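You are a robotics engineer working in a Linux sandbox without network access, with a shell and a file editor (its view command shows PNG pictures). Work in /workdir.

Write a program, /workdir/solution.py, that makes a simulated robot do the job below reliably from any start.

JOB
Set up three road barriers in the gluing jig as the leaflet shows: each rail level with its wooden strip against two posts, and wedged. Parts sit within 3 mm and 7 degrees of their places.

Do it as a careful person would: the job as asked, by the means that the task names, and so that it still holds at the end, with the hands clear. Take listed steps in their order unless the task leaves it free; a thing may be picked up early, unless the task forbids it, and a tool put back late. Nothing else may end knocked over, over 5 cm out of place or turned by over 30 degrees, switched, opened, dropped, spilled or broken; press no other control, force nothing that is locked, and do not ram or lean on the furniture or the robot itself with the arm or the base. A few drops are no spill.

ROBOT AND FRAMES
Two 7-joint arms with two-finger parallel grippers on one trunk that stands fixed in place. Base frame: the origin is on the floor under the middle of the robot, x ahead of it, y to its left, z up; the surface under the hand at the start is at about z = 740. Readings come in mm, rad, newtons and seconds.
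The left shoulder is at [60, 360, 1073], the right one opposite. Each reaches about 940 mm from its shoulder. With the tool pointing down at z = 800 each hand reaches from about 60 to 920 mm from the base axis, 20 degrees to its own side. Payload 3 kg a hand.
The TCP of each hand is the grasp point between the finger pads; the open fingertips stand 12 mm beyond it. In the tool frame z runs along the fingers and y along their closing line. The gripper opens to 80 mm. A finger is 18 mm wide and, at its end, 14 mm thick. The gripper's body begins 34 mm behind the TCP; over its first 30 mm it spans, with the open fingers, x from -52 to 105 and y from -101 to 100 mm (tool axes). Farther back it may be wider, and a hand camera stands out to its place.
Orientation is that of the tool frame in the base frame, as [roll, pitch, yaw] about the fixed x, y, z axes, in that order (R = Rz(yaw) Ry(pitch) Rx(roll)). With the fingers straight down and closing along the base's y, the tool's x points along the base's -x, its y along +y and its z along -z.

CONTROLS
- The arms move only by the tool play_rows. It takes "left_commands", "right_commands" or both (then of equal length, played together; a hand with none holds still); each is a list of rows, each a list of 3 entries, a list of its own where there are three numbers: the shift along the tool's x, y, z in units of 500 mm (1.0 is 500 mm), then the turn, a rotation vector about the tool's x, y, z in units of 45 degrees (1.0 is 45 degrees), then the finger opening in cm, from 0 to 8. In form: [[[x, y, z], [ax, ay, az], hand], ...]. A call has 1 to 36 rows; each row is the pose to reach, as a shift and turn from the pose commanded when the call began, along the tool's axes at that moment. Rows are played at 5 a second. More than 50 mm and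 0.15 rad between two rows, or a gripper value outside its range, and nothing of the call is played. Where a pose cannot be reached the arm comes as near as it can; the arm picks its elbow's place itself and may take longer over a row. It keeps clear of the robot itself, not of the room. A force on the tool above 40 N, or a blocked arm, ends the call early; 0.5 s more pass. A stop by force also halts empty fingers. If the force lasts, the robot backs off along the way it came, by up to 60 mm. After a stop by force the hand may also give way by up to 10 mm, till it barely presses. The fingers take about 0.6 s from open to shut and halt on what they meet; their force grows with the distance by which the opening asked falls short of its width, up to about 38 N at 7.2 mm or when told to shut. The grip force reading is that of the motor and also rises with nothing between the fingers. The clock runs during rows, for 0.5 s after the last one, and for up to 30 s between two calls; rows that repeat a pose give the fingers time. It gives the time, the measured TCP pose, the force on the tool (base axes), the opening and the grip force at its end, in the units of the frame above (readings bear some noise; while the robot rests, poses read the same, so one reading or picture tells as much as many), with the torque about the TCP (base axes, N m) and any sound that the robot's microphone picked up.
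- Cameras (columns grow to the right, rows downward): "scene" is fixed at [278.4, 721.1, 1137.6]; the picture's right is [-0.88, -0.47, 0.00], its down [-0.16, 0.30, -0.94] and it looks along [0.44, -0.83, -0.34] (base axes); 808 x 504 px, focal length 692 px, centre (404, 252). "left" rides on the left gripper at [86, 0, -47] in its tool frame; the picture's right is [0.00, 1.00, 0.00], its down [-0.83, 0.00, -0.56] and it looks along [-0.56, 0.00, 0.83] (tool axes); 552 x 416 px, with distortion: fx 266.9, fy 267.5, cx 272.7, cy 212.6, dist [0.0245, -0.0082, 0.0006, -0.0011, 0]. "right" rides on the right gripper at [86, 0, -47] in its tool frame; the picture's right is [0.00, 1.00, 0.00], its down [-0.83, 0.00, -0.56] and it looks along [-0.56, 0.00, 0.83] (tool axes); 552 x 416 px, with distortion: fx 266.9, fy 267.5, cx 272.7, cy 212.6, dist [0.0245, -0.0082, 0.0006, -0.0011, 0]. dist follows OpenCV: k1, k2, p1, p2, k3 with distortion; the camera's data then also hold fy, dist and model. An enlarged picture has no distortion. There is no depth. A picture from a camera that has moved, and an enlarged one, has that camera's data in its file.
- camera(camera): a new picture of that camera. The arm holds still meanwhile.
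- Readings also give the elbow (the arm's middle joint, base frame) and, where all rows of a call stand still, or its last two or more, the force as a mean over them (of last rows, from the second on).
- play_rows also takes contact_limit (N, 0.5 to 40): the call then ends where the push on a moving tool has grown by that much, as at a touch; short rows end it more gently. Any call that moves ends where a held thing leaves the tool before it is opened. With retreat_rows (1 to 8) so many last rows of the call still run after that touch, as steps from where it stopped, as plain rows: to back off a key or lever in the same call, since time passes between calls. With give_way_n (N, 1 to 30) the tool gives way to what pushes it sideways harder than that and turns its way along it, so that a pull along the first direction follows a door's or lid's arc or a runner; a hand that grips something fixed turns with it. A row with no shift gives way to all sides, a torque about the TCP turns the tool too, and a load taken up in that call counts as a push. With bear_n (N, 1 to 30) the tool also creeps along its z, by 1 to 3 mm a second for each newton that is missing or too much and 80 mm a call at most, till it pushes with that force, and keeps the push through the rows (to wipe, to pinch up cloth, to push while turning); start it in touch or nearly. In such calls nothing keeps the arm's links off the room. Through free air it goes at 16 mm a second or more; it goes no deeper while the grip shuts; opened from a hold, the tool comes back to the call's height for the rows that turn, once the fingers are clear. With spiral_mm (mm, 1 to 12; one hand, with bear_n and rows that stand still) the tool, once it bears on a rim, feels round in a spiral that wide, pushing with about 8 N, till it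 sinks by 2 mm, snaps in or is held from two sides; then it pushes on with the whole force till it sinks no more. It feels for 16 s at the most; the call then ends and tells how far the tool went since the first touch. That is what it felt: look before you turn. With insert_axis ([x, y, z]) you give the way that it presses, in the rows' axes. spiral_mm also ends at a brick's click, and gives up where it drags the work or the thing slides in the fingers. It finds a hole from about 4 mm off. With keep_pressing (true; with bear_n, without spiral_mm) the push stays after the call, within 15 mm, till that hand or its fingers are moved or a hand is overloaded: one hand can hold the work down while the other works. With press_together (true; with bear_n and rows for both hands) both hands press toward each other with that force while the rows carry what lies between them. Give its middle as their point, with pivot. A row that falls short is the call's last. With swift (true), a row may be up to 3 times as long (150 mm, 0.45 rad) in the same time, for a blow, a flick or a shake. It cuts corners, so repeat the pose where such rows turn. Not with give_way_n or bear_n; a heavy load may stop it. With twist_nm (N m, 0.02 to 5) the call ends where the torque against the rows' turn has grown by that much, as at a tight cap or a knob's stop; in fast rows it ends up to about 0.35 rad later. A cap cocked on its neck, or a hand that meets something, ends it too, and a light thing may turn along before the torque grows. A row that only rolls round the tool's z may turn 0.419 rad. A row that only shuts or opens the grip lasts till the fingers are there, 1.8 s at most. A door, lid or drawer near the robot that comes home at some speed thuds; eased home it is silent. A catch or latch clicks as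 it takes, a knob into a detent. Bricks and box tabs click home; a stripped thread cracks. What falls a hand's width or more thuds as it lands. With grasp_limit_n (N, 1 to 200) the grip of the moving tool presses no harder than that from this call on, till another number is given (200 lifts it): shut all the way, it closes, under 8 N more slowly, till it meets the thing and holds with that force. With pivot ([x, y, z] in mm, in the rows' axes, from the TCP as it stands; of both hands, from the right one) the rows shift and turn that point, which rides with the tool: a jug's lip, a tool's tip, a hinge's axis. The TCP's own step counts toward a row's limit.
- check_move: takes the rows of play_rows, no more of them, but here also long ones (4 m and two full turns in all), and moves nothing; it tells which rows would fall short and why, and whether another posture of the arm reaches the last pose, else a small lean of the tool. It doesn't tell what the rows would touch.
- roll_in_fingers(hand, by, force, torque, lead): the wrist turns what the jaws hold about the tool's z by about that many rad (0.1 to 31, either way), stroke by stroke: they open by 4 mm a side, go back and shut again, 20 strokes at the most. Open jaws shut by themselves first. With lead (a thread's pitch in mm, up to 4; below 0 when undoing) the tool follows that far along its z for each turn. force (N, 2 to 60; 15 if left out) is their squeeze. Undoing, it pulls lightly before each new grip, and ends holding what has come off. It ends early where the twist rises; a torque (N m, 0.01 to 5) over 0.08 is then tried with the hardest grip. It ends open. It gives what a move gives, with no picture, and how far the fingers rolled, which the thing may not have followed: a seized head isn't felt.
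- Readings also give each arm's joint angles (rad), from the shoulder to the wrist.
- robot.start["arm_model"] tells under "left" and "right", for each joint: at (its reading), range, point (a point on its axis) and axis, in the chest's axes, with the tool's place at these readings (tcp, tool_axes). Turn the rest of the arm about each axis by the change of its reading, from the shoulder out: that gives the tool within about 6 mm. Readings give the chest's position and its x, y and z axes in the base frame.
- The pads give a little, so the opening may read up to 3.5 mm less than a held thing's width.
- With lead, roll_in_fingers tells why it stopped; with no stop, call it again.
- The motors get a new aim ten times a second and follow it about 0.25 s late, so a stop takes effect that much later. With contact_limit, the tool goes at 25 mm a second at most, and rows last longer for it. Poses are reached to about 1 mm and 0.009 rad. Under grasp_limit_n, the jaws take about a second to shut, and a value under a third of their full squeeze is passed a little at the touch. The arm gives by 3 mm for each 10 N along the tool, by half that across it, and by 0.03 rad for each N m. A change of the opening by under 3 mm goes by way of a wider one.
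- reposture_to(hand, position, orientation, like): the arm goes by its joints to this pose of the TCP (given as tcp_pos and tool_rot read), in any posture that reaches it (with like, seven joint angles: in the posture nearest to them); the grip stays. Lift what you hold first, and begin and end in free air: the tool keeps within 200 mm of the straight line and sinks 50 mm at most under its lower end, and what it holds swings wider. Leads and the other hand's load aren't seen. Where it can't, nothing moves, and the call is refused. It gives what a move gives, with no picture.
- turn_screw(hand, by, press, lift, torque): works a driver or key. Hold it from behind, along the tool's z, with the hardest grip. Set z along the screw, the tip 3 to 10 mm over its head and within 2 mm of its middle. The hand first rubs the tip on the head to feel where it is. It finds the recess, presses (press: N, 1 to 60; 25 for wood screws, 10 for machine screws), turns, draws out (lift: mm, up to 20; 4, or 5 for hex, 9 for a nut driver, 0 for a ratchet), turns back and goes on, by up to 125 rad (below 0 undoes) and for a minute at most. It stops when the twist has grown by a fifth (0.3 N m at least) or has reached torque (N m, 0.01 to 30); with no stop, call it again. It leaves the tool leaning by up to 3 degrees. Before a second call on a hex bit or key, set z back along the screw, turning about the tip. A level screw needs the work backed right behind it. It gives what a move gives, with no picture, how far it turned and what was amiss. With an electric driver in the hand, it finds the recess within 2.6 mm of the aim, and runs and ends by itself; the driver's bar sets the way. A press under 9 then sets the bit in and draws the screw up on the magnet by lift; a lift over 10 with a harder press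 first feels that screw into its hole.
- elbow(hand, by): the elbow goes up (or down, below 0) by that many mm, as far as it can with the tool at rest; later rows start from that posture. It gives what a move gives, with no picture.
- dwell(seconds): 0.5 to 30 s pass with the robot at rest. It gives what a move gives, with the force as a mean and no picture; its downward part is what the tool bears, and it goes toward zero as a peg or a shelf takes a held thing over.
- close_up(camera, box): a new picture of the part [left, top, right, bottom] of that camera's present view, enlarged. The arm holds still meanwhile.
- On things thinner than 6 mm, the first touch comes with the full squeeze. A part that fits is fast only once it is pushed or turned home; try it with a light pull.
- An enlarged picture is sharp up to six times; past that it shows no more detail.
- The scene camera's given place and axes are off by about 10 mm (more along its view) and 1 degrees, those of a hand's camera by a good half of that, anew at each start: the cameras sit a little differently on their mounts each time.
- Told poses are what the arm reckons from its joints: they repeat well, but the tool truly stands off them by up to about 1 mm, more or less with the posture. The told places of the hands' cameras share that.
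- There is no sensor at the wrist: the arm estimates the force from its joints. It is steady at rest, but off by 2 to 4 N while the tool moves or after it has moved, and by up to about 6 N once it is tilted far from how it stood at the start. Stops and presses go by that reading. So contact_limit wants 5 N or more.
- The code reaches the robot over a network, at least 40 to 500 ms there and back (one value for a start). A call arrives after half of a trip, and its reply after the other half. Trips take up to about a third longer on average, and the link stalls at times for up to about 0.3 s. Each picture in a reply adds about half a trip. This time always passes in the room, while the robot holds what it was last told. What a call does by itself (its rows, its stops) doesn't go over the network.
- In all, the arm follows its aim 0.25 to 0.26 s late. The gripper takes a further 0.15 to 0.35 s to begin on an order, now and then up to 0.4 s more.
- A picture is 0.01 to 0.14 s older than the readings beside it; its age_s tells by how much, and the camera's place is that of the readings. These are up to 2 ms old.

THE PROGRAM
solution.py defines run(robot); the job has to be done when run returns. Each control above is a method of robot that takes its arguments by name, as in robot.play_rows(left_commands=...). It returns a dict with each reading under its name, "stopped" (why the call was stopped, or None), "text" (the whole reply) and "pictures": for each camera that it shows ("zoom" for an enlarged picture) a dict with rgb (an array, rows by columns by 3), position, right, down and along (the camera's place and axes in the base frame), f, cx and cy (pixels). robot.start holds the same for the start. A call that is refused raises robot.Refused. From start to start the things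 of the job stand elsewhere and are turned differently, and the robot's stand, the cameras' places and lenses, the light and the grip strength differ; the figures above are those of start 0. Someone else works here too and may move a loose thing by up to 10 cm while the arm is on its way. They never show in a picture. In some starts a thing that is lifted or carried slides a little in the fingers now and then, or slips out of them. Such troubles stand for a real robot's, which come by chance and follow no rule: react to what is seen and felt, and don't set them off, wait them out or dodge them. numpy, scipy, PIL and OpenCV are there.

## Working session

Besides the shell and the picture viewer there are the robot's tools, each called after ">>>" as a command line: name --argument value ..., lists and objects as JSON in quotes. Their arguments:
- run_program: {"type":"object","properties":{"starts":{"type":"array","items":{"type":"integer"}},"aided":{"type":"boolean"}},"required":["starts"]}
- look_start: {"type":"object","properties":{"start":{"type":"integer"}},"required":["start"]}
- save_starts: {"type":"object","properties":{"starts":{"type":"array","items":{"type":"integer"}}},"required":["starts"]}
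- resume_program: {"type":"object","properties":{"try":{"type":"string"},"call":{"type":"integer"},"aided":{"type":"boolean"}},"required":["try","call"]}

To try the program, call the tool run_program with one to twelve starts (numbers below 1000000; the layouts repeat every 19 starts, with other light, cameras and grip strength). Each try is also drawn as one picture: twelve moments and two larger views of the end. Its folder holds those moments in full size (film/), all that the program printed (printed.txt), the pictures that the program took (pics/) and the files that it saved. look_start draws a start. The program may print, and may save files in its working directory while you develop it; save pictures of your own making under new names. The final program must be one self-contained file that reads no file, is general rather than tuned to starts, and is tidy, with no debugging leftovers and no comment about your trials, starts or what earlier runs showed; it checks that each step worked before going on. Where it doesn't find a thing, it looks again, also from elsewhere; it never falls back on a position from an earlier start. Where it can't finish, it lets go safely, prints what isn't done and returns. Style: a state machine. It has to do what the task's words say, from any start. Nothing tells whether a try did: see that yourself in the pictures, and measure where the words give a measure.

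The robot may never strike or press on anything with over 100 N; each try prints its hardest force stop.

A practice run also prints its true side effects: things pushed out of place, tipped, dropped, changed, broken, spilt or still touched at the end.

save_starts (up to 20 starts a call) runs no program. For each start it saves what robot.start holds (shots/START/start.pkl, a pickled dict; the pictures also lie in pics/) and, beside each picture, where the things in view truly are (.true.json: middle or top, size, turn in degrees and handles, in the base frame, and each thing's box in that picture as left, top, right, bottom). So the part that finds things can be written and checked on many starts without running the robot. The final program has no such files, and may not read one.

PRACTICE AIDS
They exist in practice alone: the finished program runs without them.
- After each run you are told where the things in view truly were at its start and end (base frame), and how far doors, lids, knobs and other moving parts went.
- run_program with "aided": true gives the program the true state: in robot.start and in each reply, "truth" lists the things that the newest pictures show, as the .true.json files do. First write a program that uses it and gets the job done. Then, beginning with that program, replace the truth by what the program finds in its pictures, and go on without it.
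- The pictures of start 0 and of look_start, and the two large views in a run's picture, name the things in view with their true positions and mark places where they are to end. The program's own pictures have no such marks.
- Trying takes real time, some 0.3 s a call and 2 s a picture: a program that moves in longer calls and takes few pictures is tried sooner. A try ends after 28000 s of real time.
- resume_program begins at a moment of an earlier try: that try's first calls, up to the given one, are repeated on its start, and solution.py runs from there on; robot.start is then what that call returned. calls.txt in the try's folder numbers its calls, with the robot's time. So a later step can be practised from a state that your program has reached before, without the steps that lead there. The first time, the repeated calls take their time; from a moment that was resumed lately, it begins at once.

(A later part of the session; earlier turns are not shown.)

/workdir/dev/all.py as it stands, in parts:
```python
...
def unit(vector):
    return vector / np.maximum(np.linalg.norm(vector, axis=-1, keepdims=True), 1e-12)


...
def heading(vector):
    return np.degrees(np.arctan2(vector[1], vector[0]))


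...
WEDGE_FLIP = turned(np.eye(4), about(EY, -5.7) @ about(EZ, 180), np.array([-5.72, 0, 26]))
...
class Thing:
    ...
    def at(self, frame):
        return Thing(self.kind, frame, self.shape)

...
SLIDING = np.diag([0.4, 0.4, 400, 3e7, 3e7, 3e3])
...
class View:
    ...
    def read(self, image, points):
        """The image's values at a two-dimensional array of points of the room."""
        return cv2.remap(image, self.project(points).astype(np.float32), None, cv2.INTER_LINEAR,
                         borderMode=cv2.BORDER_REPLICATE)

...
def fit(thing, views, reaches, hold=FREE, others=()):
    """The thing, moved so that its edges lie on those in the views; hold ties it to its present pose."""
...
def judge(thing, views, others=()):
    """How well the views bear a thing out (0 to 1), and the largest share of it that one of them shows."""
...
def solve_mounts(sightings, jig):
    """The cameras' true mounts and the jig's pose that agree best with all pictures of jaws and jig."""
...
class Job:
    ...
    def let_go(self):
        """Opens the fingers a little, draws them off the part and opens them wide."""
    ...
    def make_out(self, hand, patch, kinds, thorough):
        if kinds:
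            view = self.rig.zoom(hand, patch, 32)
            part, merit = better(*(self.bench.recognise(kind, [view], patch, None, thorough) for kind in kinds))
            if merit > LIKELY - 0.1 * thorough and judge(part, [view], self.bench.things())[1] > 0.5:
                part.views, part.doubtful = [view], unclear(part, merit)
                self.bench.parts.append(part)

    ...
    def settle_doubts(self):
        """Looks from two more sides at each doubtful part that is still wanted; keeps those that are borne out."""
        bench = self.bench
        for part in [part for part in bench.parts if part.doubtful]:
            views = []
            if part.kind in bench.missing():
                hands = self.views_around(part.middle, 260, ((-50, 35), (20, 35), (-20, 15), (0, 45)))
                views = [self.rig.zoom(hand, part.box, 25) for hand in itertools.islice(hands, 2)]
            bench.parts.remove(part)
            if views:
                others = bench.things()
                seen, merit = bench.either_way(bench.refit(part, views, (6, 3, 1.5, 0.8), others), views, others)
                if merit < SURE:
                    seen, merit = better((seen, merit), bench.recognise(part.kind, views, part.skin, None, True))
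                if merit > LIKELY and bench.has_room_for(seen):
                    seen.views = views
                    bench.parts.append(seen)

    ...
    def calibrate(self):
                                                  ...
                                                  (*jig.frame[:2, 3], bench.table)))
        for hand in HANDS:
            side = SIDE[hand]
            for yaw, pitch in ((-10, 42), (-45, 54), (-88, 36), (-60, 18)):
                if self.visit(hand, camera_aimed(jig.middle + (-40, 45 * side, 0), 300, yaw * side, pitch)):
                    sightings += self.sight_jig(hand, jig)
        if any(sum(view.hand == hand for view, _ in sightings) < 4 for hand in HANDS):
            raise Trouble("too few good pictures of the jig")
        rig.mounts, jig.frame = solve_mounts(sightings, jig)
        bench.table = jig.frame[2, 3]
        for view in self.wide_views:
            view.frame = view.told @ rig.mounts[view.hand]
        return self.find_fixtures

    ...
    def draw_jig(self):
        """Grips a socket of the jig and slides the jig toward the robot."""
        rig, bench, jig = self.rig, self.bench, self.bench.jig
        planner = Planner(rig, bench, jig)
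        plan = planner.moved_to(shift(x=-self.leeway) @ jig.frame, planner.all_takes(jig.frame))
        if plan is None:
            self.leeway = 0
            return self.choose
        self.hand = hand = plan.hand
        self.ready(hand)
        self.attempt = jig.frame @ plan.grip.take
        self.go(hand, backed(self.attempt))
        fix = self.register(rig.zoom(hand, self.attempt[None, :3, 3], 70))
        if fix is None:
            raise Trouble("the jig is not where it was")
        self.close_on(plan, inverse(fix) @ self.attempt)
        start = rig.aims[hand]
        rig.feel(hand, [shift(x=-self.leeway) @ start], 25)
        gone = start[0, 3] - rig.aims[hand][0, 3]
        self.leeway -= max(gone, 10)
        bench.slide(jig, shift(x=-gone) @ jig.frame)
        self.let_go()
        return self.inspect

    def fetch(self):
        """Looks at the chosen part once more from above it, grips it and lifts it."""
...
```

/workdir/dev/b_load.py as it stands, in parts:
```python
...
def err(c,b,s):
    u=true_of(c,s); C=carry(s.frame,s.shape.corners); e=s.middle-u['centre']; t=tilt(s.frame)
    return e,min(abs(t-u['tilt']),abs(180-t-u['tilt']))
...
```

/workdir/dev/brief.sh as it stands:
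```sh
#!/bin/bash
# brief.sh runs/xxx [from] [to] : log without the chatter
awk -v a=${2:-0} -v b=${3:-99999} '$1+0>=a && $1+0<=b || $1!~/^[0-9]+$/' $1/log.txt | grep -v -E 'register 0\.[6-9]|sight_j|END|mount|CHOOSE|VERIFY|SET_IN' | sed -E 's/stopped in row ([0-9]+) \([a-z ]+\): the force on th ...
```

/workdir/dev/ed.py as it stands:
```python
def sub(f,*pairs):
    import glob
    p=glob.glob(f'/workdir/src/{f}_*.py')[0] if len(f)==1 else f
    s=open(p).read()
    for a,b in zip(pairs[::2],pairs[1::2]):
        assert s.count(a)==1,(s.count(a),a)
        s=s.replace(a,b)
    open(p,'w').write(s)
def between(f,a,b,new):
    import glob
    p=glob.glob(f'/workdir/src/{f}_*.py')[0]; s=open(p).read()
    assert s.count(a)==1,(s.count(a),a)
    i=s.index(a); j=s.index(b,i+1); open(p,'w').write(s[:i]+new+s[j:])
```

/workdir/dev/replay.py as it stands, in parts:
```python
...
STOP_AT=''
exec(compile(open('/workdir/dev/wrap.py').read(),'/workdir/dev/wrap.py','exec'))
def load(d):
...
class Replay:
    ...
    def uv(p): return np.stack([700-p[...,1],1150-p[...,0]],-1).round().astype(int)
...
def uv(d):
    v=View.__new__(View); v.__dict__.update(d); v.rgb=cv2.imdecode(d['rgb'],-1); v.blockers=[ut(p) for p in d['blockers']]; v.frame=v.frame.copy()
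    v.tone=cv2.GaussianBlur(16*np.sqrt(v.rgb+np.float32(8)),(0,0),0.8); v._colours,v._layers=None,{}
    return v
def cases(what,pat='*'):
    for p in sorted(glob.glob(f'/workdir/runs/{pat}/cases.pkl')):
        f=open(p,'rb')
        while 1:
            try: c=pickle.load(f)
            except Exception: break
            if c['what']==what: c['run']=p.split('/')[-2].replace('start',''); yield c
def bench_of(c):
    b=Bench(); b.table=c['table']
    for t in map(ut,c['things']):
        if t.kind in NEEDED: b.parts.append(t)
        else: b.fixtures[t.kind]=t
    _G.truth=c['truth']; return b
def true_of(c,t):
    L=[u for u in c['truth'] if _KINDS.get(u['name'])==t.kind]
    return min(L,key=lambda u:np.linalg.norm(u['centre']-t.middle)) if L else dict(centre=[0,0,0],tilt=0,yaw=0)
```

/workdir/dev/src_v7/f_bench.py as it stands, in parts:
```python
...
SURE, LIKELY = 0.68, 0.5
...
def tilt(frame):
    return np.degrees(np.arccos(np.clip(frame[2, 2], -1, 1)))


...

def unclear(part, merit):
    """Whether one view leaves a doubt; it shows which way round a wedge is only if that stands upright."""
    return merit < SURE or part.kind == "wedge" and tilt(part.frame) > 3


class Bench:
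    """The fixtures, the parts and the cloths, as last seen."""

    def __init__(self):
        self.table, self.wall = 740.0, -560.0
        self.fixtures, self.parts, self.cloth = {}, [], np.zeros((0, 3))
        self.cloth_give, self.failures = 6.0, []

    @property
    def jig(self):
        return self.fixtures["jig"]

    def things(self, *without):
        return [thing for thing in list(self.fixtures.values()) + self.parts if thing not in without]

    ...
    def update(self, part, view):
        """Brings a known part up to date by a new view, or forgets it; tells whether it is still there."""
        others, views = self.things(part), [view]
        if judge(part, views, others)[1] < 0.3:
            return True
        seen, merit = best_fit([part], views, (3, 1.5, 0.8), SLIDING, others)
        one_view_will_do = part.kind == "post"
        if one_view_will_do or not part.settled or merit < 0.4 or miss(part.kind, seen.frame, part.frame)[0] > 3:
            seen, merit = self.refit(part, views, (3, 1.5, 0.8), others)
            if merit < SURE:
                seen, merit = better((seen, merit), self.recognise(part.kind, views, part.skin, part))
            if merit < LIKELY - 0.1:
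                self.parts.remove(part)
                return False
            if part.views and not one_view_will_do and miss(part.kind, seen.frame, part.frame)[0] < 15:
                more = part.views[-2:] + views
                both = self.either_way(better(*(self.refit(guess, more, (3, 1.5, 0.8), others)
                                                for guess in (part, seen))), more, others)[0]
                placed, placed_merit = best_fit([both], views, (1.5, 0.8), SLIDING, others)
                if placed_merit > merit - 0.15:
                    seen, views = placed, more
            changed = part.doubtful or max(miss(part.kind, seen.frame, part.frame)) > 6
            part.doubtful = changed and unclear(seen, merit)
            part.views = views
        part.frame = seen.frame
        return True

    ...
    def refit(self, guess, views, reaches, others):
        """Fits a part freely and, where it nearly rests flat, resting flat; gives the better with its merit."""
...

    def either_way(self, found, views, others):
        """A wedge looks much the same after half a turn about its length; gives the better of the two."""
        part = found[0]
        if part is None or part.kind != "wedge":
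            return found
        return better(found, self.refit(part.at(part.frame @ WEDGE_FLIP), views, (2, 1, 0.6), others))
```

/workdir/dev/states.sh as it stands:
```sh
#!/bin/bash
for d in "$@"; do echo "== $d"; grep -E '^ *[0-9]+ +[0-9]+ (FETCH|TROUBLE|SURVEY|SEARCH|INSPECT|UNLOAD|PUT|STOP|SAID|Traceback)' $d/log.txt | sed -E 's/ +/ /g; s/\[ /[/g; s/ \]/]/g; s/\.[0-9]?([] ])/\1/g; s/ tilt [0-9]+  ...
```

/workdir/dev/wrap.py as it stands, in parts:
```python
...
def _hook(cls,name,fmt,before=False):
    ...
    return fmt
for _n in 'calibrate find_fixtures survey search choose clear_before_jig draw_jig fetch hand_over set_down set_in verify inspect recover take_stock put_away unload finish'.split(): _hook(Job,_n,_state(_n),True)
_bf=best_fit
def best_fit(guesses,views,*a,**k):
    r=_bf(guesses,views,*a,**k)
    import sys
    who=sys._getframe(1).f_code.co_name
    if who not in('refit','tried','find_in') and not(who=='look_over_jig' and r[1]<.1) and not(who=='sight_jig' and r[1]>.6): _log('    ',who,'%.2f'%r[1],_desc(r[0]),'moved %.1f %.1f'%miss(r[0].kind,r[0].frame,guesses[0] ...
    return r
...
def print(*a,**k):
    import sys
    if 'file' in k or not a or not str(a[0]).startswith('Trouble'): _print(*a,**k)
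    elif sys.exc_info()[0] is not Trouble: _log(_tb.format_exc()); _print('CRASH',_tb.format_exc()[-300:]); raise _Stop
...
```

```bash
cd /workdir; cat > /tmp/e.py <<'E'
exec(open('/workdir/dev/ed.py').read())
sub('h','''        rig.mounts, jig.frame = solve_mounts(sightings, jig)
        bench.table = jig.frame[2, 3]
        for view in self.wide_views:
            view.frame = view.told @ rig.mounts[view.hand]
''','''        for _ in range(2):
            rig.mounts, jig.frame = solve_mounts(sightings, jig)
            for view in self.wide_views + [view for view, _ in sightings]:
                view.frame = view.told @ rig.mounts[view.hand]
            sightings = [(view, fit(jig if seen.kind == "jig" else seen.at(view.tool), [view], (2.2, 1.3, 0.7)))
                         for view, seen in sightings]
        bench.table = jig.frame[2, 3]
''','''                part.views, part.doubtful = [view], unclear(part, merit)
''','''                part.views, part.doubtful = [view], unclear(part, merit, [view])
''','''        for part in [part for part in bench.parts if part.doubtful]:
''','''        doubtful = [part for part in bench.parts if part.doubtful]
        for part in sorted(doubtful, key=lambda part: -judge(part, part.views[-1:])[0]):
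''','''        self.let_go()
        self.bench.parts.append(part)
        self.set_downs''','''        self.let_go()
        part.doubtful = part.kind == "wedge"
        self.bench.parts.append(part)
        self.set_downs''')
between('f','def unclear','class Bench','''def unclear(part, merit, views):
    """Whether a doubt is left: also which way round a wedge is, or how high a rail lies that is not level."""
    if part.kind == "wedge":
        side_on = any(abs(unit(view.eye - part.middle) @ part.frame[:3, 1]) > 0.2 for view in views)
        return merit < SURE or tilt(part.frame) > 3 or not side_on
    return merit < SURE or part.kind == "rail" and np.abs(part.frame[2, :3]).max() < 0.9999 and len(views) < 2


''')
sub('f','unclear(seen, merit)','unclear(seen, merit, views)')
s=open('/workdir/src/f_bench.py').read(); i=s.index('    def either_way')
open('/workdir/src/f_bench.py','w').write(s[:i]+'''    def either_way(self, found, views, others):
        """A wedge looks much the same after half a turn about its length; gives the likelier of the two."""
        def worth(finding):
            merits = [best_fit(finding[:1], [view], (2.5, 1.2, 0.6), SLIDING, others)[1] for view in views]
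            return np.mean(merits) - 0.02 * min(tilt(finding[0].frame), 5)

        part = found[0]
        if part is None or part.kind != "wedge":
            return found
        return max(found, self.refit(part.at(part.frame @ WEDGE_FLIP), views, (2, 1, 0.6), others), key=worth)


''')
sub('/workdir/dev/wrap.py',"finish'.split(): _hook(","finish'.split(): hasattr(Job,_n) and _hook(")
E
python3 /tmp/e.py; export OMP_NUM_THREADS=1; cat > /tmp/wf3.py <<'E'
exec(open('/workdir/dev/b_load.py').read())
state={}; n=0
for c in cases('recheck',sys.argv[1]):
    b=bench_of(c); p=b.things()[c['index']]
    if p.kind!='wedge' or not c['truth']: continue
    v=uv(c['views'][0]); p.views=[uv(d) for d in c['old']]
    key=c['old'] and c['old'][-1]['rgb'].tobytes()[-200:]
    if key and key in state: p.frame,p.views,p.doubtful=state.pop(key)
    elif key:
        q,m=b.either_way(b.refit(p,p.views,(2,1,.6),b.things(p)),p.views,b.things(p)); p.frame=q.frame; p.doubtful=unclear(p,m,p.views) and len(p.views)<2
    else: p.doubtful=True
    ok=b.update(p,v); state[c['views'][0]['rgb'].tobytes()[-200:]]=p.frame,p.views,p.doubtful
    u=true_of(c,p); e,dt=err(c,b,p); dy=(heading(p.frame[:,1])-90-u['yaw']-90+180)%360-180; n+=1
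    if not ok or abs(dy)>4 or dt>3 or p.doubtful or np.linalg.norm(e)>3.2: print(c['run'],c['n'],ok,'doubt' if p.doubtful else '',len(p.views),e.round(1),'tilt',round(tilt(p.frame)),round(dt,1),'dyaw',round(dy),'close' if np.linalg.norm(v.eye-p.middle)<200 else '')
print(n)
E
python3 /tmp/wf3.py '01*' > /tmp/o1 & python3 /tmp/wf3.py '02*' >/tmp/o2 & wait; cat /tmp/o1 /tmp/o2
```

```text
015_0 473 True doubt 1 [-20.4  -8.3  40.7] tilt 16 67.8 dyaw -86 close
015_0 485 True  2 [ 2.6 -1.8  0.9] tilt 0 0.0 dyaw -1 
015_0 486 True doubt 1 [ 1.5 -0.5  0.5] tilt 84 0.0 dyaw 0 
015_0 513 True doubt 2 [ 0.9 -0.2  0.5] tilt 84 0.0 dyaw 0 close
015_0 529 True doubt 1 [1.5 1.2 2.9] tilt 90 6.0 dyaw -180 close
015_0 534 True doubt 2 [ 0.7 -0.6 -0.3] tilt 84 0.4 dyaw 0 close
015_0 550 True doubt 1 [-0.4 -0.7  2.9] tilt 90 6.0 dyaw -180 close
015_0 554 True doubt 2 [ 0.2 -0.   0.5] tilt 84 0.0 dyaw 0 close
015_0 570 True doubt 1 [1.6 2.1 2.9] tilt 90 6.0 dyaw 179 close
015_0 575 True doubt 2 [ 0.8  0.7 -0.1] tilt 85 0.5 dyaw 0 close
015_0 577 True doubt 3 [-0.1 -0.6  0.5] tilt 84 0.0 dyaw 0 close
015_0 579 True doubt 3 [ 0.1 -0.6  0.5] tilt 84 0.0 dyaw 0 close
015_0 596 True doubt 1 [-1.2 -0.5  0.9] tilt 0 0.0 dyaw 0 close
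015_0 601 True doubt 2 [-1.  -0.9  0.2] tilt 0 0.3 dyaw 0 close
015_3 62 True doubt 2 [1.8 0.3 0.6] tilt 84 0.0 dyaw 0 
015_3 74 True doubt 3 [ 1.  -0.6  3.1] tilt 90 6.0 dyaw 180 
015_3 164 True doubt 3 [-0.  -0.7  0.6] tilt 84 0.0 dyaw 0 
015_3 458 True doubt 3 [ 0.6 -0.9  0.6] tilt 84 0.0 dyaw 0 close
015_3 474 True doubt 1 [ 0.4 -0.4  0.6] tilt 84 0.0 dyaw 0 close
015_3 479 True doubt 2 [0.4 1.  0.7] tilt 84 0.0 dyaw 0 close
015_3 483 True doubt 3 [-1.  -0.8  0.6] tilt 84 0.0 dyaw 0 close
015_3 487 True doubt 3 [0.3 1.1 0.6] tilt 84 0.0 dyaw 0 close
015_3 491 True doubt 3 [-1.  -0.7  0.6] tilt 84 0.0 dyaw 0 close
015_3 495 True doubt 3 [0.4 1.2 0.6] tilt 84 0.0 dyaw 0 close
015_3 499 True doubt 3 [-0.7 -0.9  0.6] tilt 84 0.0 dyaw 0 close
015_3 503 True doubt 3 [0.1 1.3 0.7] tilt 84 0.0 dyaw 0 close
015_3 507 True doubt 3 [-0.8 -0.9  0.6] tilt 84 0.0 dyaw 0 close
015_3 512 True doubt 3 [-1.1 -0.7  0.6] tilt 84 0.0 dyaw 0 close
015_3 516 True doubt 1 [0.5 1.2 0.7] tilt 84 0.0 dyaw -1 close
015_3 532 True doubt 1 [-0.   2.2  1.1] tilt 0 0.0 dyaw 0 close
015_3 534 True doubt 2 [0.1 1.9 1.1] tilt 0 0.0 dyaw 0 close
017_2 149 True doubt 2 [0.5 0.3 0.7] tilt 90 0.0 dyaw 0 
017_2 527 True doubt 1 [-1.6 -0.5 -0.7] tilt 0 3.5 dyaw 0 close
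017_2 531 True doubt 2 [-0.  -1.  -1.1] tilt 2 1.8 dyaw 0 close
017_2 534 True doubt 3 [ 0.4 -2.4  0.1] tilt 10 5.6 dyaw 180 
017_7 615 True doubt 1 [-0.7  1.   0.3] tilt 0 0.0 dyaw 0 close
017_7 656 True doubt 2 [-0.3  0.7  0.3] tilt 0 0.0 dyaw 0 close
018_22 133 True doubt 2 [-0.8 -0.8 -0.1] tilt 84 0.1 dyaw 0 
018_22 145 True doubt 3 [ 0.3 -1.1 -0.7] tilt 84 0.0 dyaw -1 
018_22 455 True doubt 2 [ 0.5 -0.9 -0.3] tilt 0 0.0 dyaw 0 close
018_22 526 True doubt 1 [-0.7 -0.5 -0.7] tilt 84 0.0 dyaw 0 close
018_22 552 True doubt 2 [-0.9 -0.5 -0.7] tilt 84 0.0 dyaw 0 
018_22 580 True doubt 2 [-0.7 -0.2 -0.7] tilt 84 0.0 dyaw 0 
018_22 608 True doubt 2 [-1.  -0.3 -0.7] tilt 84 0.0 dyaw 0 
149
021_17 152 True doubt 2 [-0.2  0.7  0.3] tilt 0 0.0 dyaw 0 
021_17 613 True doubt 3 [-0.6  1.   1.2] tilt 0 0.2 dyaw 0 close
021_18 158 True doubt 2 [-0.3 -1.1  2.1] tilt 61 6.2 dyaw 179 
021_18 181 True  2 [ 1.5 -2.4  2.9] tilt 67 0.0 dyaw -1 
021_18 195 True  2 [ 2.7 -0.3  2. ] tilt 0 0.0 dyaw 0 
021_18 198 True  2 [ 0.3 -2.   4.7] tilt 66 0.6 dyaw -1 
021_18 208 True  2 [2.7 1.1 2. ] tilt 0 0.0 dyaw 0 
021_18 221 True  2 [ 0.3 -3.   2.9] tilt 67 0.0 dyaw -1 close
021_18 240 True doubt 1 [-0.4 -0.7  4. ] tilt 90 6.0 dyaw -180 close
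021_18 253 True doubt 2 [ 1.3 -0.1  1.5] tilt 84 0.0 dyaw 0 
021_18 621 True doubt 1 [ 0.9 -0.2  0.5] tilt 0 0.3 dyaw 0 close
021_18 629 True doubt 2 [0.4 0.  0.4] tilt 0 0.2 dyaw 1 close
37
```

```bash
cd /workdir; for s in 11 17; do grep -A12 DRAW_JIG runs/021_start$s/log.txt | sed -E 's/stopped in row ([0-9]+) \([a-z ]+\): the force on the tool changed */TOUCH\1 /; s/ +/ /g' | cut -c1-150 | head -22; done; dev/states.sh runs/021_start1[127]
```

```text
150 143 DRAW_JIG
156 150 register 0.87 jig [789.5 -18.6 766.9] tilt 0.2 yaw -0.1 | true d 4.2 tilt 0 yaw 0.0 moved 0.6 0.2
158 152 feel right False short [0.7 0.3 0.4] F [-1.1 0.7 0.2] w 48.0
160 154 shut right -> 33.8 F [-3.6 -1.1 1.5] grip 40.6
161 156 feel right False short [ 3.4 -2.3 -0.2] F [ 7. 1.6 -0.9] w 34.1
163 158 feel right False short [ 0.2 -0.3 -0.6] F [-0.2 -2. -2.9] w 42.0
165 159 INSPECT
170 164 untwist left q [ 0.1 -0. -0. 2.1 -0. 1. -0.4] off 0.8 0.1
172 166 look_over_jig 0.55 jig [749.8 -20.7 766.3] tilt 0.1 yaw -0.1 | true d 4.8 tilt 0 yaw 0.0 moved 2.4 0.1
179 172 look_over_jig 0.55 jig [749.1 -20.5 766.9] tilt 0.0 yaw -0.1 | true d 5.8 tilt 0 yaw 0.0 moved 1.8 0.1
179 172 register 0.69 jig [752. -21.1 765.8] tilt 0.1 yaw -0.1 | true d 3.1 tilt 0 yaw 0.0 moved 2.4 0.2
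179 172 register 0.73 jig [751.9 -20.7 766.8] tilt 0.0 yaw -0.3 | true d 4.2 tilt 0 yaw 0.0 moved 2.1 0.0
179 173 CHOOSE
160 155 DRAW_JIG
165 162 register 0.88 jig [ 789.9 -168.8 765.5] tilt 0.1 yaw 0.1 | true d 2.8 tilt 0 yaw 0.0 moved 0.5 0.1
167 164 feel right False short [ 0.3 -0.6 0. ] F [-0.9 1.6 -0.2] w 48.0
169 167 shut right -> 33.8 F [-0.9 1.7 0. ] grip 26.0
170 169 feel right False short [ 3.5 -1.4 0.3] F [8.9 1.3 0.2] w 33.8
172 171 feel right False short [ 0.5 -0. -0.1] F [-0.1 0.4 -1.9] w 42.0
174 173 INSPECT
178 177 untwist left q [ 0.2 -0. -0.1 2.1 0. 1. -0.4] off 0.6 0.3
180 179 look_over_jig 0.47 jig [ 749.6 -169.9 766. ] tilt 0.1 yaw 0.0 | true d 7.1 tilt 0 yaw 0.0 moved 1.3 0.1
185 186 look_over_jig 0.43 jig [ 750. -169.9 765.7] tilt 0.1 yaw 0.0 | true d 6.7 tilt 0 yaw 0.0 moved 1.5 0.1
186 186 track 0.45 jig [ 750.2 -169.9 765.9] tilt 0.0 yaw 0.0 | true d 6.6 tilt 0 yaw 0.0 moved 1.6 0.1
187 188 register 0.49 jig [ 750.9 -170. 766.1] tilt 0.1 yaw -0.2 | true d 6.0 tilt 0 yaw 0.0 moved 0.6 0.1
187 189 register 0.76 jig [ 755.5 -170.3 765.7] tilt 0.0 yaw -0.2 | true d 2.9 tilt 0 yaw 0.0 moved 4.6 0.1
== runs/021_start11
94 SURVEY
165 INSPECT
179 right post [632 183 759] d 0 cost 13 open 36 lean 30 place 0
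205 INSPECT
220 left post [673 312 764] tilt 17 yaw 84 d 1 cost 23 open 36 lean 13 place 1
249 left post [750 419 759] d 0 cost 15 open 36 lean 30 place 2
272 left post [791 266 767] d 0 cost 3 open 36 place 3
295 left post [860 327 767] d 0 cost 54 open 25 lean 10 place None
315 right post [530 20 759] d 1 cost 3 open 36 place 4
342 left post [859 253 767] d 0 cost 54 open 25 lean 10 place None
368 right post [529 20 759] d 1 cost 2 open 36 place 5
394 INSPECT
410 right rail [747 -303 767] tilt 4 yaw 1 d 4 cost 13 open 21 lean 23 place 6
415 SEARCH
422 right rail [794 -303 765] d 2 cost 13 open 21 lean 10 place 6
446 INSPECT
461 right rail [813 -21 785] d 1 cost 50 open 21 lean 10 place None
482 left post [827 48 778] tilt 6 yaw -0 d 2 cost 26 open 36 lean 31 place 1
488 right rail [530 19 752] d 2 cost 12 open 21 lean 9 place 6
516 INSPECT
531 right rail [749 -303 765] d 2 cost 6 open 21 lean 10 place 7
558 INSPECT
572 right rail [665 -164 744] tilt 90 yaw -91 d 1 cost 40 open 35 place 8 HANDOVER
621 INSPECT
631 left wedge [852 180 774] d 1 cost 7 open 38 lean 20 place 9
660 left wedge [753 131 766] d 0 cost 4 open 38 place 10
683 left wedge [729 210 774] d 0 cost 7 open 38 place 11
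706 INSPECT
717 UNLOAD
== runs/021_start12
113 SURVEY
169 right post [502 79 758] d 0 cost 3 open 36 place 4
195 right post [720 149 766] d 0 cost 15 open 36 lean 30 place 5
219 left post [694 328 758] d 0 cost 3 open 36 place 2
247 left post [764 287 764] tilt 10 yaw -55 d 1 cost 5 open 36 lean 10 place 3
272 left post [623 305 758] d 0 cost 4 open 36 place 0
297 left post [804 142 763] tilt 18 yaw -11 d 2 cost 55 open 25 lean 4 place None
317 right post [500 19 758] d 0 cost 2 open 36 place 1
343 INSPECT
354 right rail [650 -404 764] d 1 cost 4 open 21 place 8
380 INSPECT
391 right rail [724 -497 751] tilt 90 yaw -188 d 0 cost 38 open 35 place 7 HANDOVER
437 INSPECT
444 right rail [544 -381 745] tilt 87 yaw -148 d 2 cost 57 open 35 lean 9 place 6 HANDOVER
447 right rail [545 -383 749] tilt 86 yaw -148 d 1 cost 42 open 35 lean 4 place 6 HANDOVER
490 INSPECT
500 right wedge [688 80 773] d 0 cost 7 open 38 place 11
525 left wedge [592 54 773] d 0 cost 5 open 38 place 10
552 left wedge [808 72 765] d 0 cost 5 open 38 lean 10 place 9
575 INSPECT
584 UNLOAD
== runs/021_start17
108 SURVEY
174 INSPECT
187 right post [600 102 758] d 1 cost 3 open 36 place 0
210 INSPECT
221 right post [718 160 766] d 1 cost 12 open 36 lean 20 place 1
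244 INSPECT
254 right post [670 63 764] tilt 14 yaw -171 d 1 cost 5 open 36 lean 14 place 2
280 left post [790 104 766] d 1 cost 17 open 36 lean 38 place 3
307 INSPECT
314 left post [771 277 758] d 1 cost 37 open 36 place None
338 right post [500 19 759] d 0 cost 4 open 36 place 4
364 left post [860 104 766] d 1 cost 57 open 25 lean 20 place None
389 right post [499 19 759] d 0 cost 3 open 36 place 5
415 INSPECT
426 right rail [796 -454 764] d 1 cost 5 open 21 place 6
451 INSPECT
462 right rail [726 -319 743] tilt 90 yaw -269 d 0 cost 59 open 35 place None
483 left rail [500 20 743] tilt 90 yaw -240 d 1 cost 41 open 35 place 7 HANDOVER
528 INSPECT
539 right rail [667 -406 750] tilt 93 yaw -71 d 1 cost 42 open 35 lean 5 place 8 HANDOVER
579 INSPECT
588 right wedge [788 31 774] d 1 cost 7 open 38 lean 20 place 9
611 right wedge [597 4 766] d 0 cost 8 open 38 place 10
634 left wedge [853 31 774] d 1 cost 10 open 38 lean 30 place 11
663 INSPECT
670 UNLOAD
```

```bash
cd /workdir; dev/brief.sh runs/021_start11 179 250 | grep -v -E 'update|shut' | cut -c1-140; echo ...; dev/brief.sh runs/021_start11 394 489 | grep -v -E 'update|shut|track' | cut -c1-140
```

```text
179 172 look_over_jig 0.55 jig [749.1 -20.5 766.9] tilt 0.0 yaw -0.1 | true d 5.8 tilt 0 yaw 0.0 moved 1.8 0.1
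179 175 FETCH right post [632.8 183.1 759.5] tilt 0.0 yaw 58.2 | true d 0.5 tilt 0 yaw 238.0 cost 13 grip [0. 2. 33.] w22 open 36 lean 30 pl
182 178 recheck True 0.88 post [631.8 183.8 759.5] tilt 0.0 yaw 58.2 | true d 1.6 tilt 0 yaw 238.0
184 181 feel right False short [0.4 -0.3 0.2] F [-3.2 0.5 0.2] w 36.7
187 184 feel right False short [0.5 -0.4 -0.5] F [-1.7 -1. -3.2] w 21.8
193 194 load 2 0.83 post [822.4 -90.9 851.3] tilt 0.2 yaw -180.2 | true d 2.9 tilt 0 yaw 0.0
194 196 feel right False short [-0.1 -0.4 0.1] F [-2.4 0.3 1.6] w 21.8
195 197 register 0.59 jig [750.5 -20.9 766.8] tilt 0.0 yaw -0.2 | true d 4.7 tilt 0 yaw 0.0 moved 0.8 0.0
196 199 load 2 0.85 post [823.8 -90.2 787.7] tilt 0.0 yaw -180.1 | true d 3.4 tilt 0 yaw 0.0
197 200 feel right False short [0.5 -0.6 1.2] F [-2.3 0.8 3.3] w 21.8
198 201 register 0.58 jig [750.4 -20.8 766.7] tilt 0.0 yaw -0.2 | true d 4.7 tilt 0 yaw 0.0 moved 0.7 0.0
199 204 load 2 0.79 post [825.5 -91.1 776.8] tilt 0.0 yaw -180.3 | true d 3.7 tilt 0 yaw 0.0
201 206 feel right False short [0.1 0.3 -1.3] F [-3.2 -0.7 -0.5] w 29.8
204 208 register 0.59 jig [750.5 -20.3 766.6] tilt 0.0 yaw -0.2 | true d 4.7 tilt 0 yaw 0.0 moved 0.8 0.0
205 210 INSPECT
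211 216 untwist left q [0. -0. 0.1 2.1 0. 1. -0.4] off 0.5 0.3
213 218 look_over_jig 0.63 jig [751.5 -21. 765.8] tilt 0.2 yaw -0.1 | true d 3.3 tilt 0 yaw 0.0 moved 1.9 0.2
220 223 look_over_jig 0.73 jig [751.7 -20.8 766.6] tilt 0.0 yaw -0.3 | true d 4.0 tilt 0 yaw 0.0 moved 2.0 0.1
220 226 FETCH left post [673.7 312.7 764.7] tilt 17.4 yaw 84.6 | true d 1.0 tilt 17 yaw 85.0 cost 23 grip [0. -2. 33.] w22 open 36 lean 13 p
226 231 untwist left q [0. -0. 0.1 2.1 -0. 1. -0.4] off 0.4 0.4
228 233 recheck True 0.86 post [672.8 312.7 764.9] tilt 17.1 yaw 84.5 | true d 1.0 tilt 17 yaw 85.0
230 235 feel left False short [0.3 -0.4 0.7] F [0.8 0.6 1.3] w 36.0
233 238 feel left False short [0.4 0.4 -0.3] F [1. 1.2 -1.1] w 21.8
237 244 load 2 0.68 post [826. 48.9 853.6] tilt 4.2 yaw -180.2 | true d 1.9 tilt 4 yaw 180.0
238 247 feel left False short [-0.1 -0.4 0.2] F [-1.7 3.6 -1.5] w 21.8
240 249 load 2 0.73 post [826.8 48.8 788.5] tilt 4.2 yaw -180.2 | true d 2.1 tilt 5 yaw 180.0
241 250 feel left False short [0.2 0.1 1.6] F [0.2 3. 0.6] w 21.8
243 254 load 2 0.76 post [826.9 48.9 778.4] tilt 3.9 yaw -180.2 | true d 1.8 tilt 4 yaw 180.0
245 256 feel left False short [-0.1 -0.2 -0.8] F [2.3 2.1 -0.6] w 29.8
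249 260 FETCH left post [750.3 419.5 759.5] tilt 0.0 yaw -253.2 | true d 0.7 tilt 0 yaw -73.0 cost 15 grip [0. 2. 33.] w22 open 36 lean 30 p
...
394 440 INSPECT
397 444 untwist right q [-0.1 -0. 0.2 2.1 0. 1. -0.4] off 0.5 0.3
401 447 untwist left q [0.5 -0. -0.4 2.1 -0. 1. -0.4] off 0.4 0.1
403 449 look_over_jig 0.75 jig [752.9 -21.3 766.] tilt 0.0 yaw -0.2 | true d 3.0 tilt 0 yaw 0.0 moved 1.2 0.0
410 456 look_over_jig 0.74 jig [751.8 -20.4 766.5] tilt 0.0 yaw -0.2 | true d 4.0 tilt 0 yaw 0.0 moved 0.4 0.0
410 461 FETCH right rail [747.6 -303.7 767.] tilt 4.8 yaw 1.1 | true d 4.1 tilt 0 yaw 0.0 cost 13 grip [0. -46. 5.] w7 open 21 lean 23 place
415 467 recognise rail at [747. -304. 767.]: 0.58 rail [749.5 -328.1 765.9] tilt 30.4 yaw -179.0 | true d 23.1 tilt 0 yaw 0.0
415 467 recheck True 0.66 rail [749.5 -328.1 765.9] tilt 30.4 yaw -179.0 | true d 23.1 tilt 0 yaw 0.0
415 467 SEARCH
416 469 ELBOW right [315.0, -401.9, 1273.2] [-0.2 0.7 0.1 1.8 0.5 0.7 -2.1] [716. -374. 830.]
420 473 recheck True 0.83 rail [665.4 -164.7 744.2] tilt 90.0 yaw -91.3 | true d 1.9 tilt 90 yaw 89.0
421 473 recheck True 0.87 rail [794.5 -303.5 765.4] tilt 0.0 yaw -0.2 | true d 2.1 tilt 0 yaw 0.0
422 474 recognise rail at [750. -328. 766.]: 0.90 rail [749. -303.6 765.4] tilt 0.0 yaw -0.1 | true d 2.2 tilt 0 yaw 0.0
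422 474 recheck True 0.86 rail [749. -303.6 765.4] tilt 0.0 yaw -0.1 | true d 2.2 tilt 0 yaw 0.0
422 474 doubts 
422 476 FETCH right rail [794.5 -303.5 765.4] tilt 0.0 yaw -0.2 | true d 2.1 tilt 0 yaw 0.0 cost 13 grip [0. -46. 5.] w7 open 21 lean 10 pla
424 479 recheck True 0.52 rail [795.3 -303.9 765.4] tilt 0.0 yaw -0.2 | true d 1.8 tilt 0 yaw 0.0
426 482 feel right False short [0.5 -1. -0.5] F [-3. -0.2 0.5] w 20.4
429 485 feel right False short [-0.2 -0.5 -0.5] F [-1.1 0.2 -3.1] w 6.5
434 492 load 2 0.93 rail [811.4 -20.3 900.2] tilt 0.3 yaw -0.2 | true d 1.5 tilt 1 yaw 0.0
435 495 feel right False short [1.4 -0. -0.4] F [-1.7 0.1 0.7] w 6.5
437 497 load 2 0.94 rail [812.6 -20.8 805.6] tilt 0.2 yaw -0.3 | true d 2.1 tilt 1 yaw 0.0
438 498 feel right False short [0.8 -0.2 0.3] F [-1.7 1.2 4.3] w 6.5
440 500 load 2 0.88 rail [813.2 -21.3 785.] tilt 0.2 yaw -0.4 | true d 1.5 tilt 0 yaw 0.0
442 502 feel right False short [0.5 -0. -0.2] F [-3. 3.1 0.5] w 14.4
446 505 INSPECT
452 510 untwist left q [0.4 -0. -0.3 2.1 -0. 1. -0.4] off 0.6 0.3
454 512 look_over_jig 0.75 jig [752.7 -21.4 765.9] tilt 0.0 yaw -0.2 | true d 3.0 tilt 0 yaw 0.0 moved 1.1 0.0
461 518 look_over_jig 0.74 jig [751.8 -20.4 766.9] tilt 0.0 yaw -0.2 | true d 4.3 tilt 0 yaw 0.0 moved 0.6 0.1
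461 519 find_in 0.71 post [827.2 48.9 778.] tilt 6.9 yaw -0.3 | true d 2.8 tilt 0 yaw 180.0
461 522 FETCH right rail [813. -21.5 785.] tilt 0.0 yaw -0.0 | true d 1.5 tilt 0 yaw 0.0 cost 50 grip [0. -46. 5.] w7 open 21 lean 10 place 
463 525 recheck True 0.82 rail [813. -21.2 785.] tilt 0.0 yaw -0.3 | true d 1.7 tilt 0 yaw 0.0
465 528 feel right False short [0.4 0.4 -0.1] F [-1.4 0.3 -1.3] w 20.9
468 532 feel right False short [0.1 0.1 -0.3] F [-1.8 0.1 -1.7] w 6.5
469 533 SET_DOWN
473 540 load 2 0.84 rail [529.6 20.4 900.9] tilt 0.4 yaw -30.2 | true d 1.7 tilt 0 yaw -30.0
474 545 feel right False short [0.9 0.6 -0.3] F [-1.8 0.2 -0.9] w 6.5
476 547 load 2 0.86 rail [530.3 20.2 763.6] tilt 0.1 yaw -30.3 | true d 2.1 tilt 0 yaw -30.0
477 548 feel right TOUCH3 short [1.5 -0.6 4.7] F [-0.2 0.4 1.] w 6.5
479 550 feel right False short [0.8 -0.3 -0.] F [-0.2 2.9 -0.6] w 14.4
482 552 recheck True 0.81 rail [530.2 19.2 752.5] tilt 0.8 yaw -30.1 | true d 2.6 tilt 0 yaw -30.0
482 552 FETCH left post [827.2 48.9 778.] tilt 6.9 yaw -0.3 | true d 2.8 tilt 0 yaw 180.0 cost 26 grip [0. 2. 33.] w22 open 36 lean 31 place
486 556 untwist left q [0.3 -0. -0.2 2.1 -0. 1. -0.4] off 0.3 0.2
488 559 recheck True 0.87 post [828.2 47.9 776.9] tilt 0.0 yaw -0.5 | true d 1.2 tilt 0 yaw 180.0
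488 560 FETCH right rail [530.2 19.2 752.5] tilt 0.8 yaw -30.1 | true d 2.6 tilt 0 yaw -30.0 cost 12 grip [0. -46. 5.] w7 open 21 lean 9 pla
```

```bash
cd /workdir; ls; wc -l src/*.py; ls runs | tail -12; cat dev/build.sh; cat dev/ed.py
```

```text
data
dev
pics
runs
shots
solution.py
src
start0
   190 src/a_geom.py
   187 src/b_models.py
   321 src/c_vision.py
    97 src/d_arms.py
   182 src/e_rig.py
   286 src/f_bench.py
   320 src/g_plan.py
   675 src/h_job.py
  2258 total
018_start19
018_start22
018_start23
018_start25
019_start10
019_start11
019_start12
019_start9
021_start11
021_start12
021_start17
021_start18
#!/bin/bash
# dev/build.sh            -> clean solution.py ;  dev/build.sh dev [STOP_AT] -> with logging harness
cd /workdir
if [ "$1" = dev ]; then (cat src/*.py; echo; echo "STOP_AT='$2'"; cat dev/wrap.py) > solution.py; else cat src/*.py > solution.py; fi
python3 -m py_compile solution.py && rm -rf __pycache__
def sub(f,*pairs):
    import glob
    p=glob.glob(f'/workdir/src/{f}_*.py')[0] if len(f)==1 else f
    s=open(p).read()
    for a,b in zip(pairs[::2],pairs[1::2]):
        assert s.count(a)==1,(s.count(a),a)
        s=s.replace(a,b)
    open(p,'w').write(s)
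def between(f,a,b,new):
    import glob
    p=glob.glob(f'/workdir/src/{f}_*.py')[0]; s=open(p).read()
    assert s.count(a)==1,(s.count(a),a)
    i=s.index(a); j=s.index(b,i+1); open(p,'w').write(s[:i]+new+s[j:])
```

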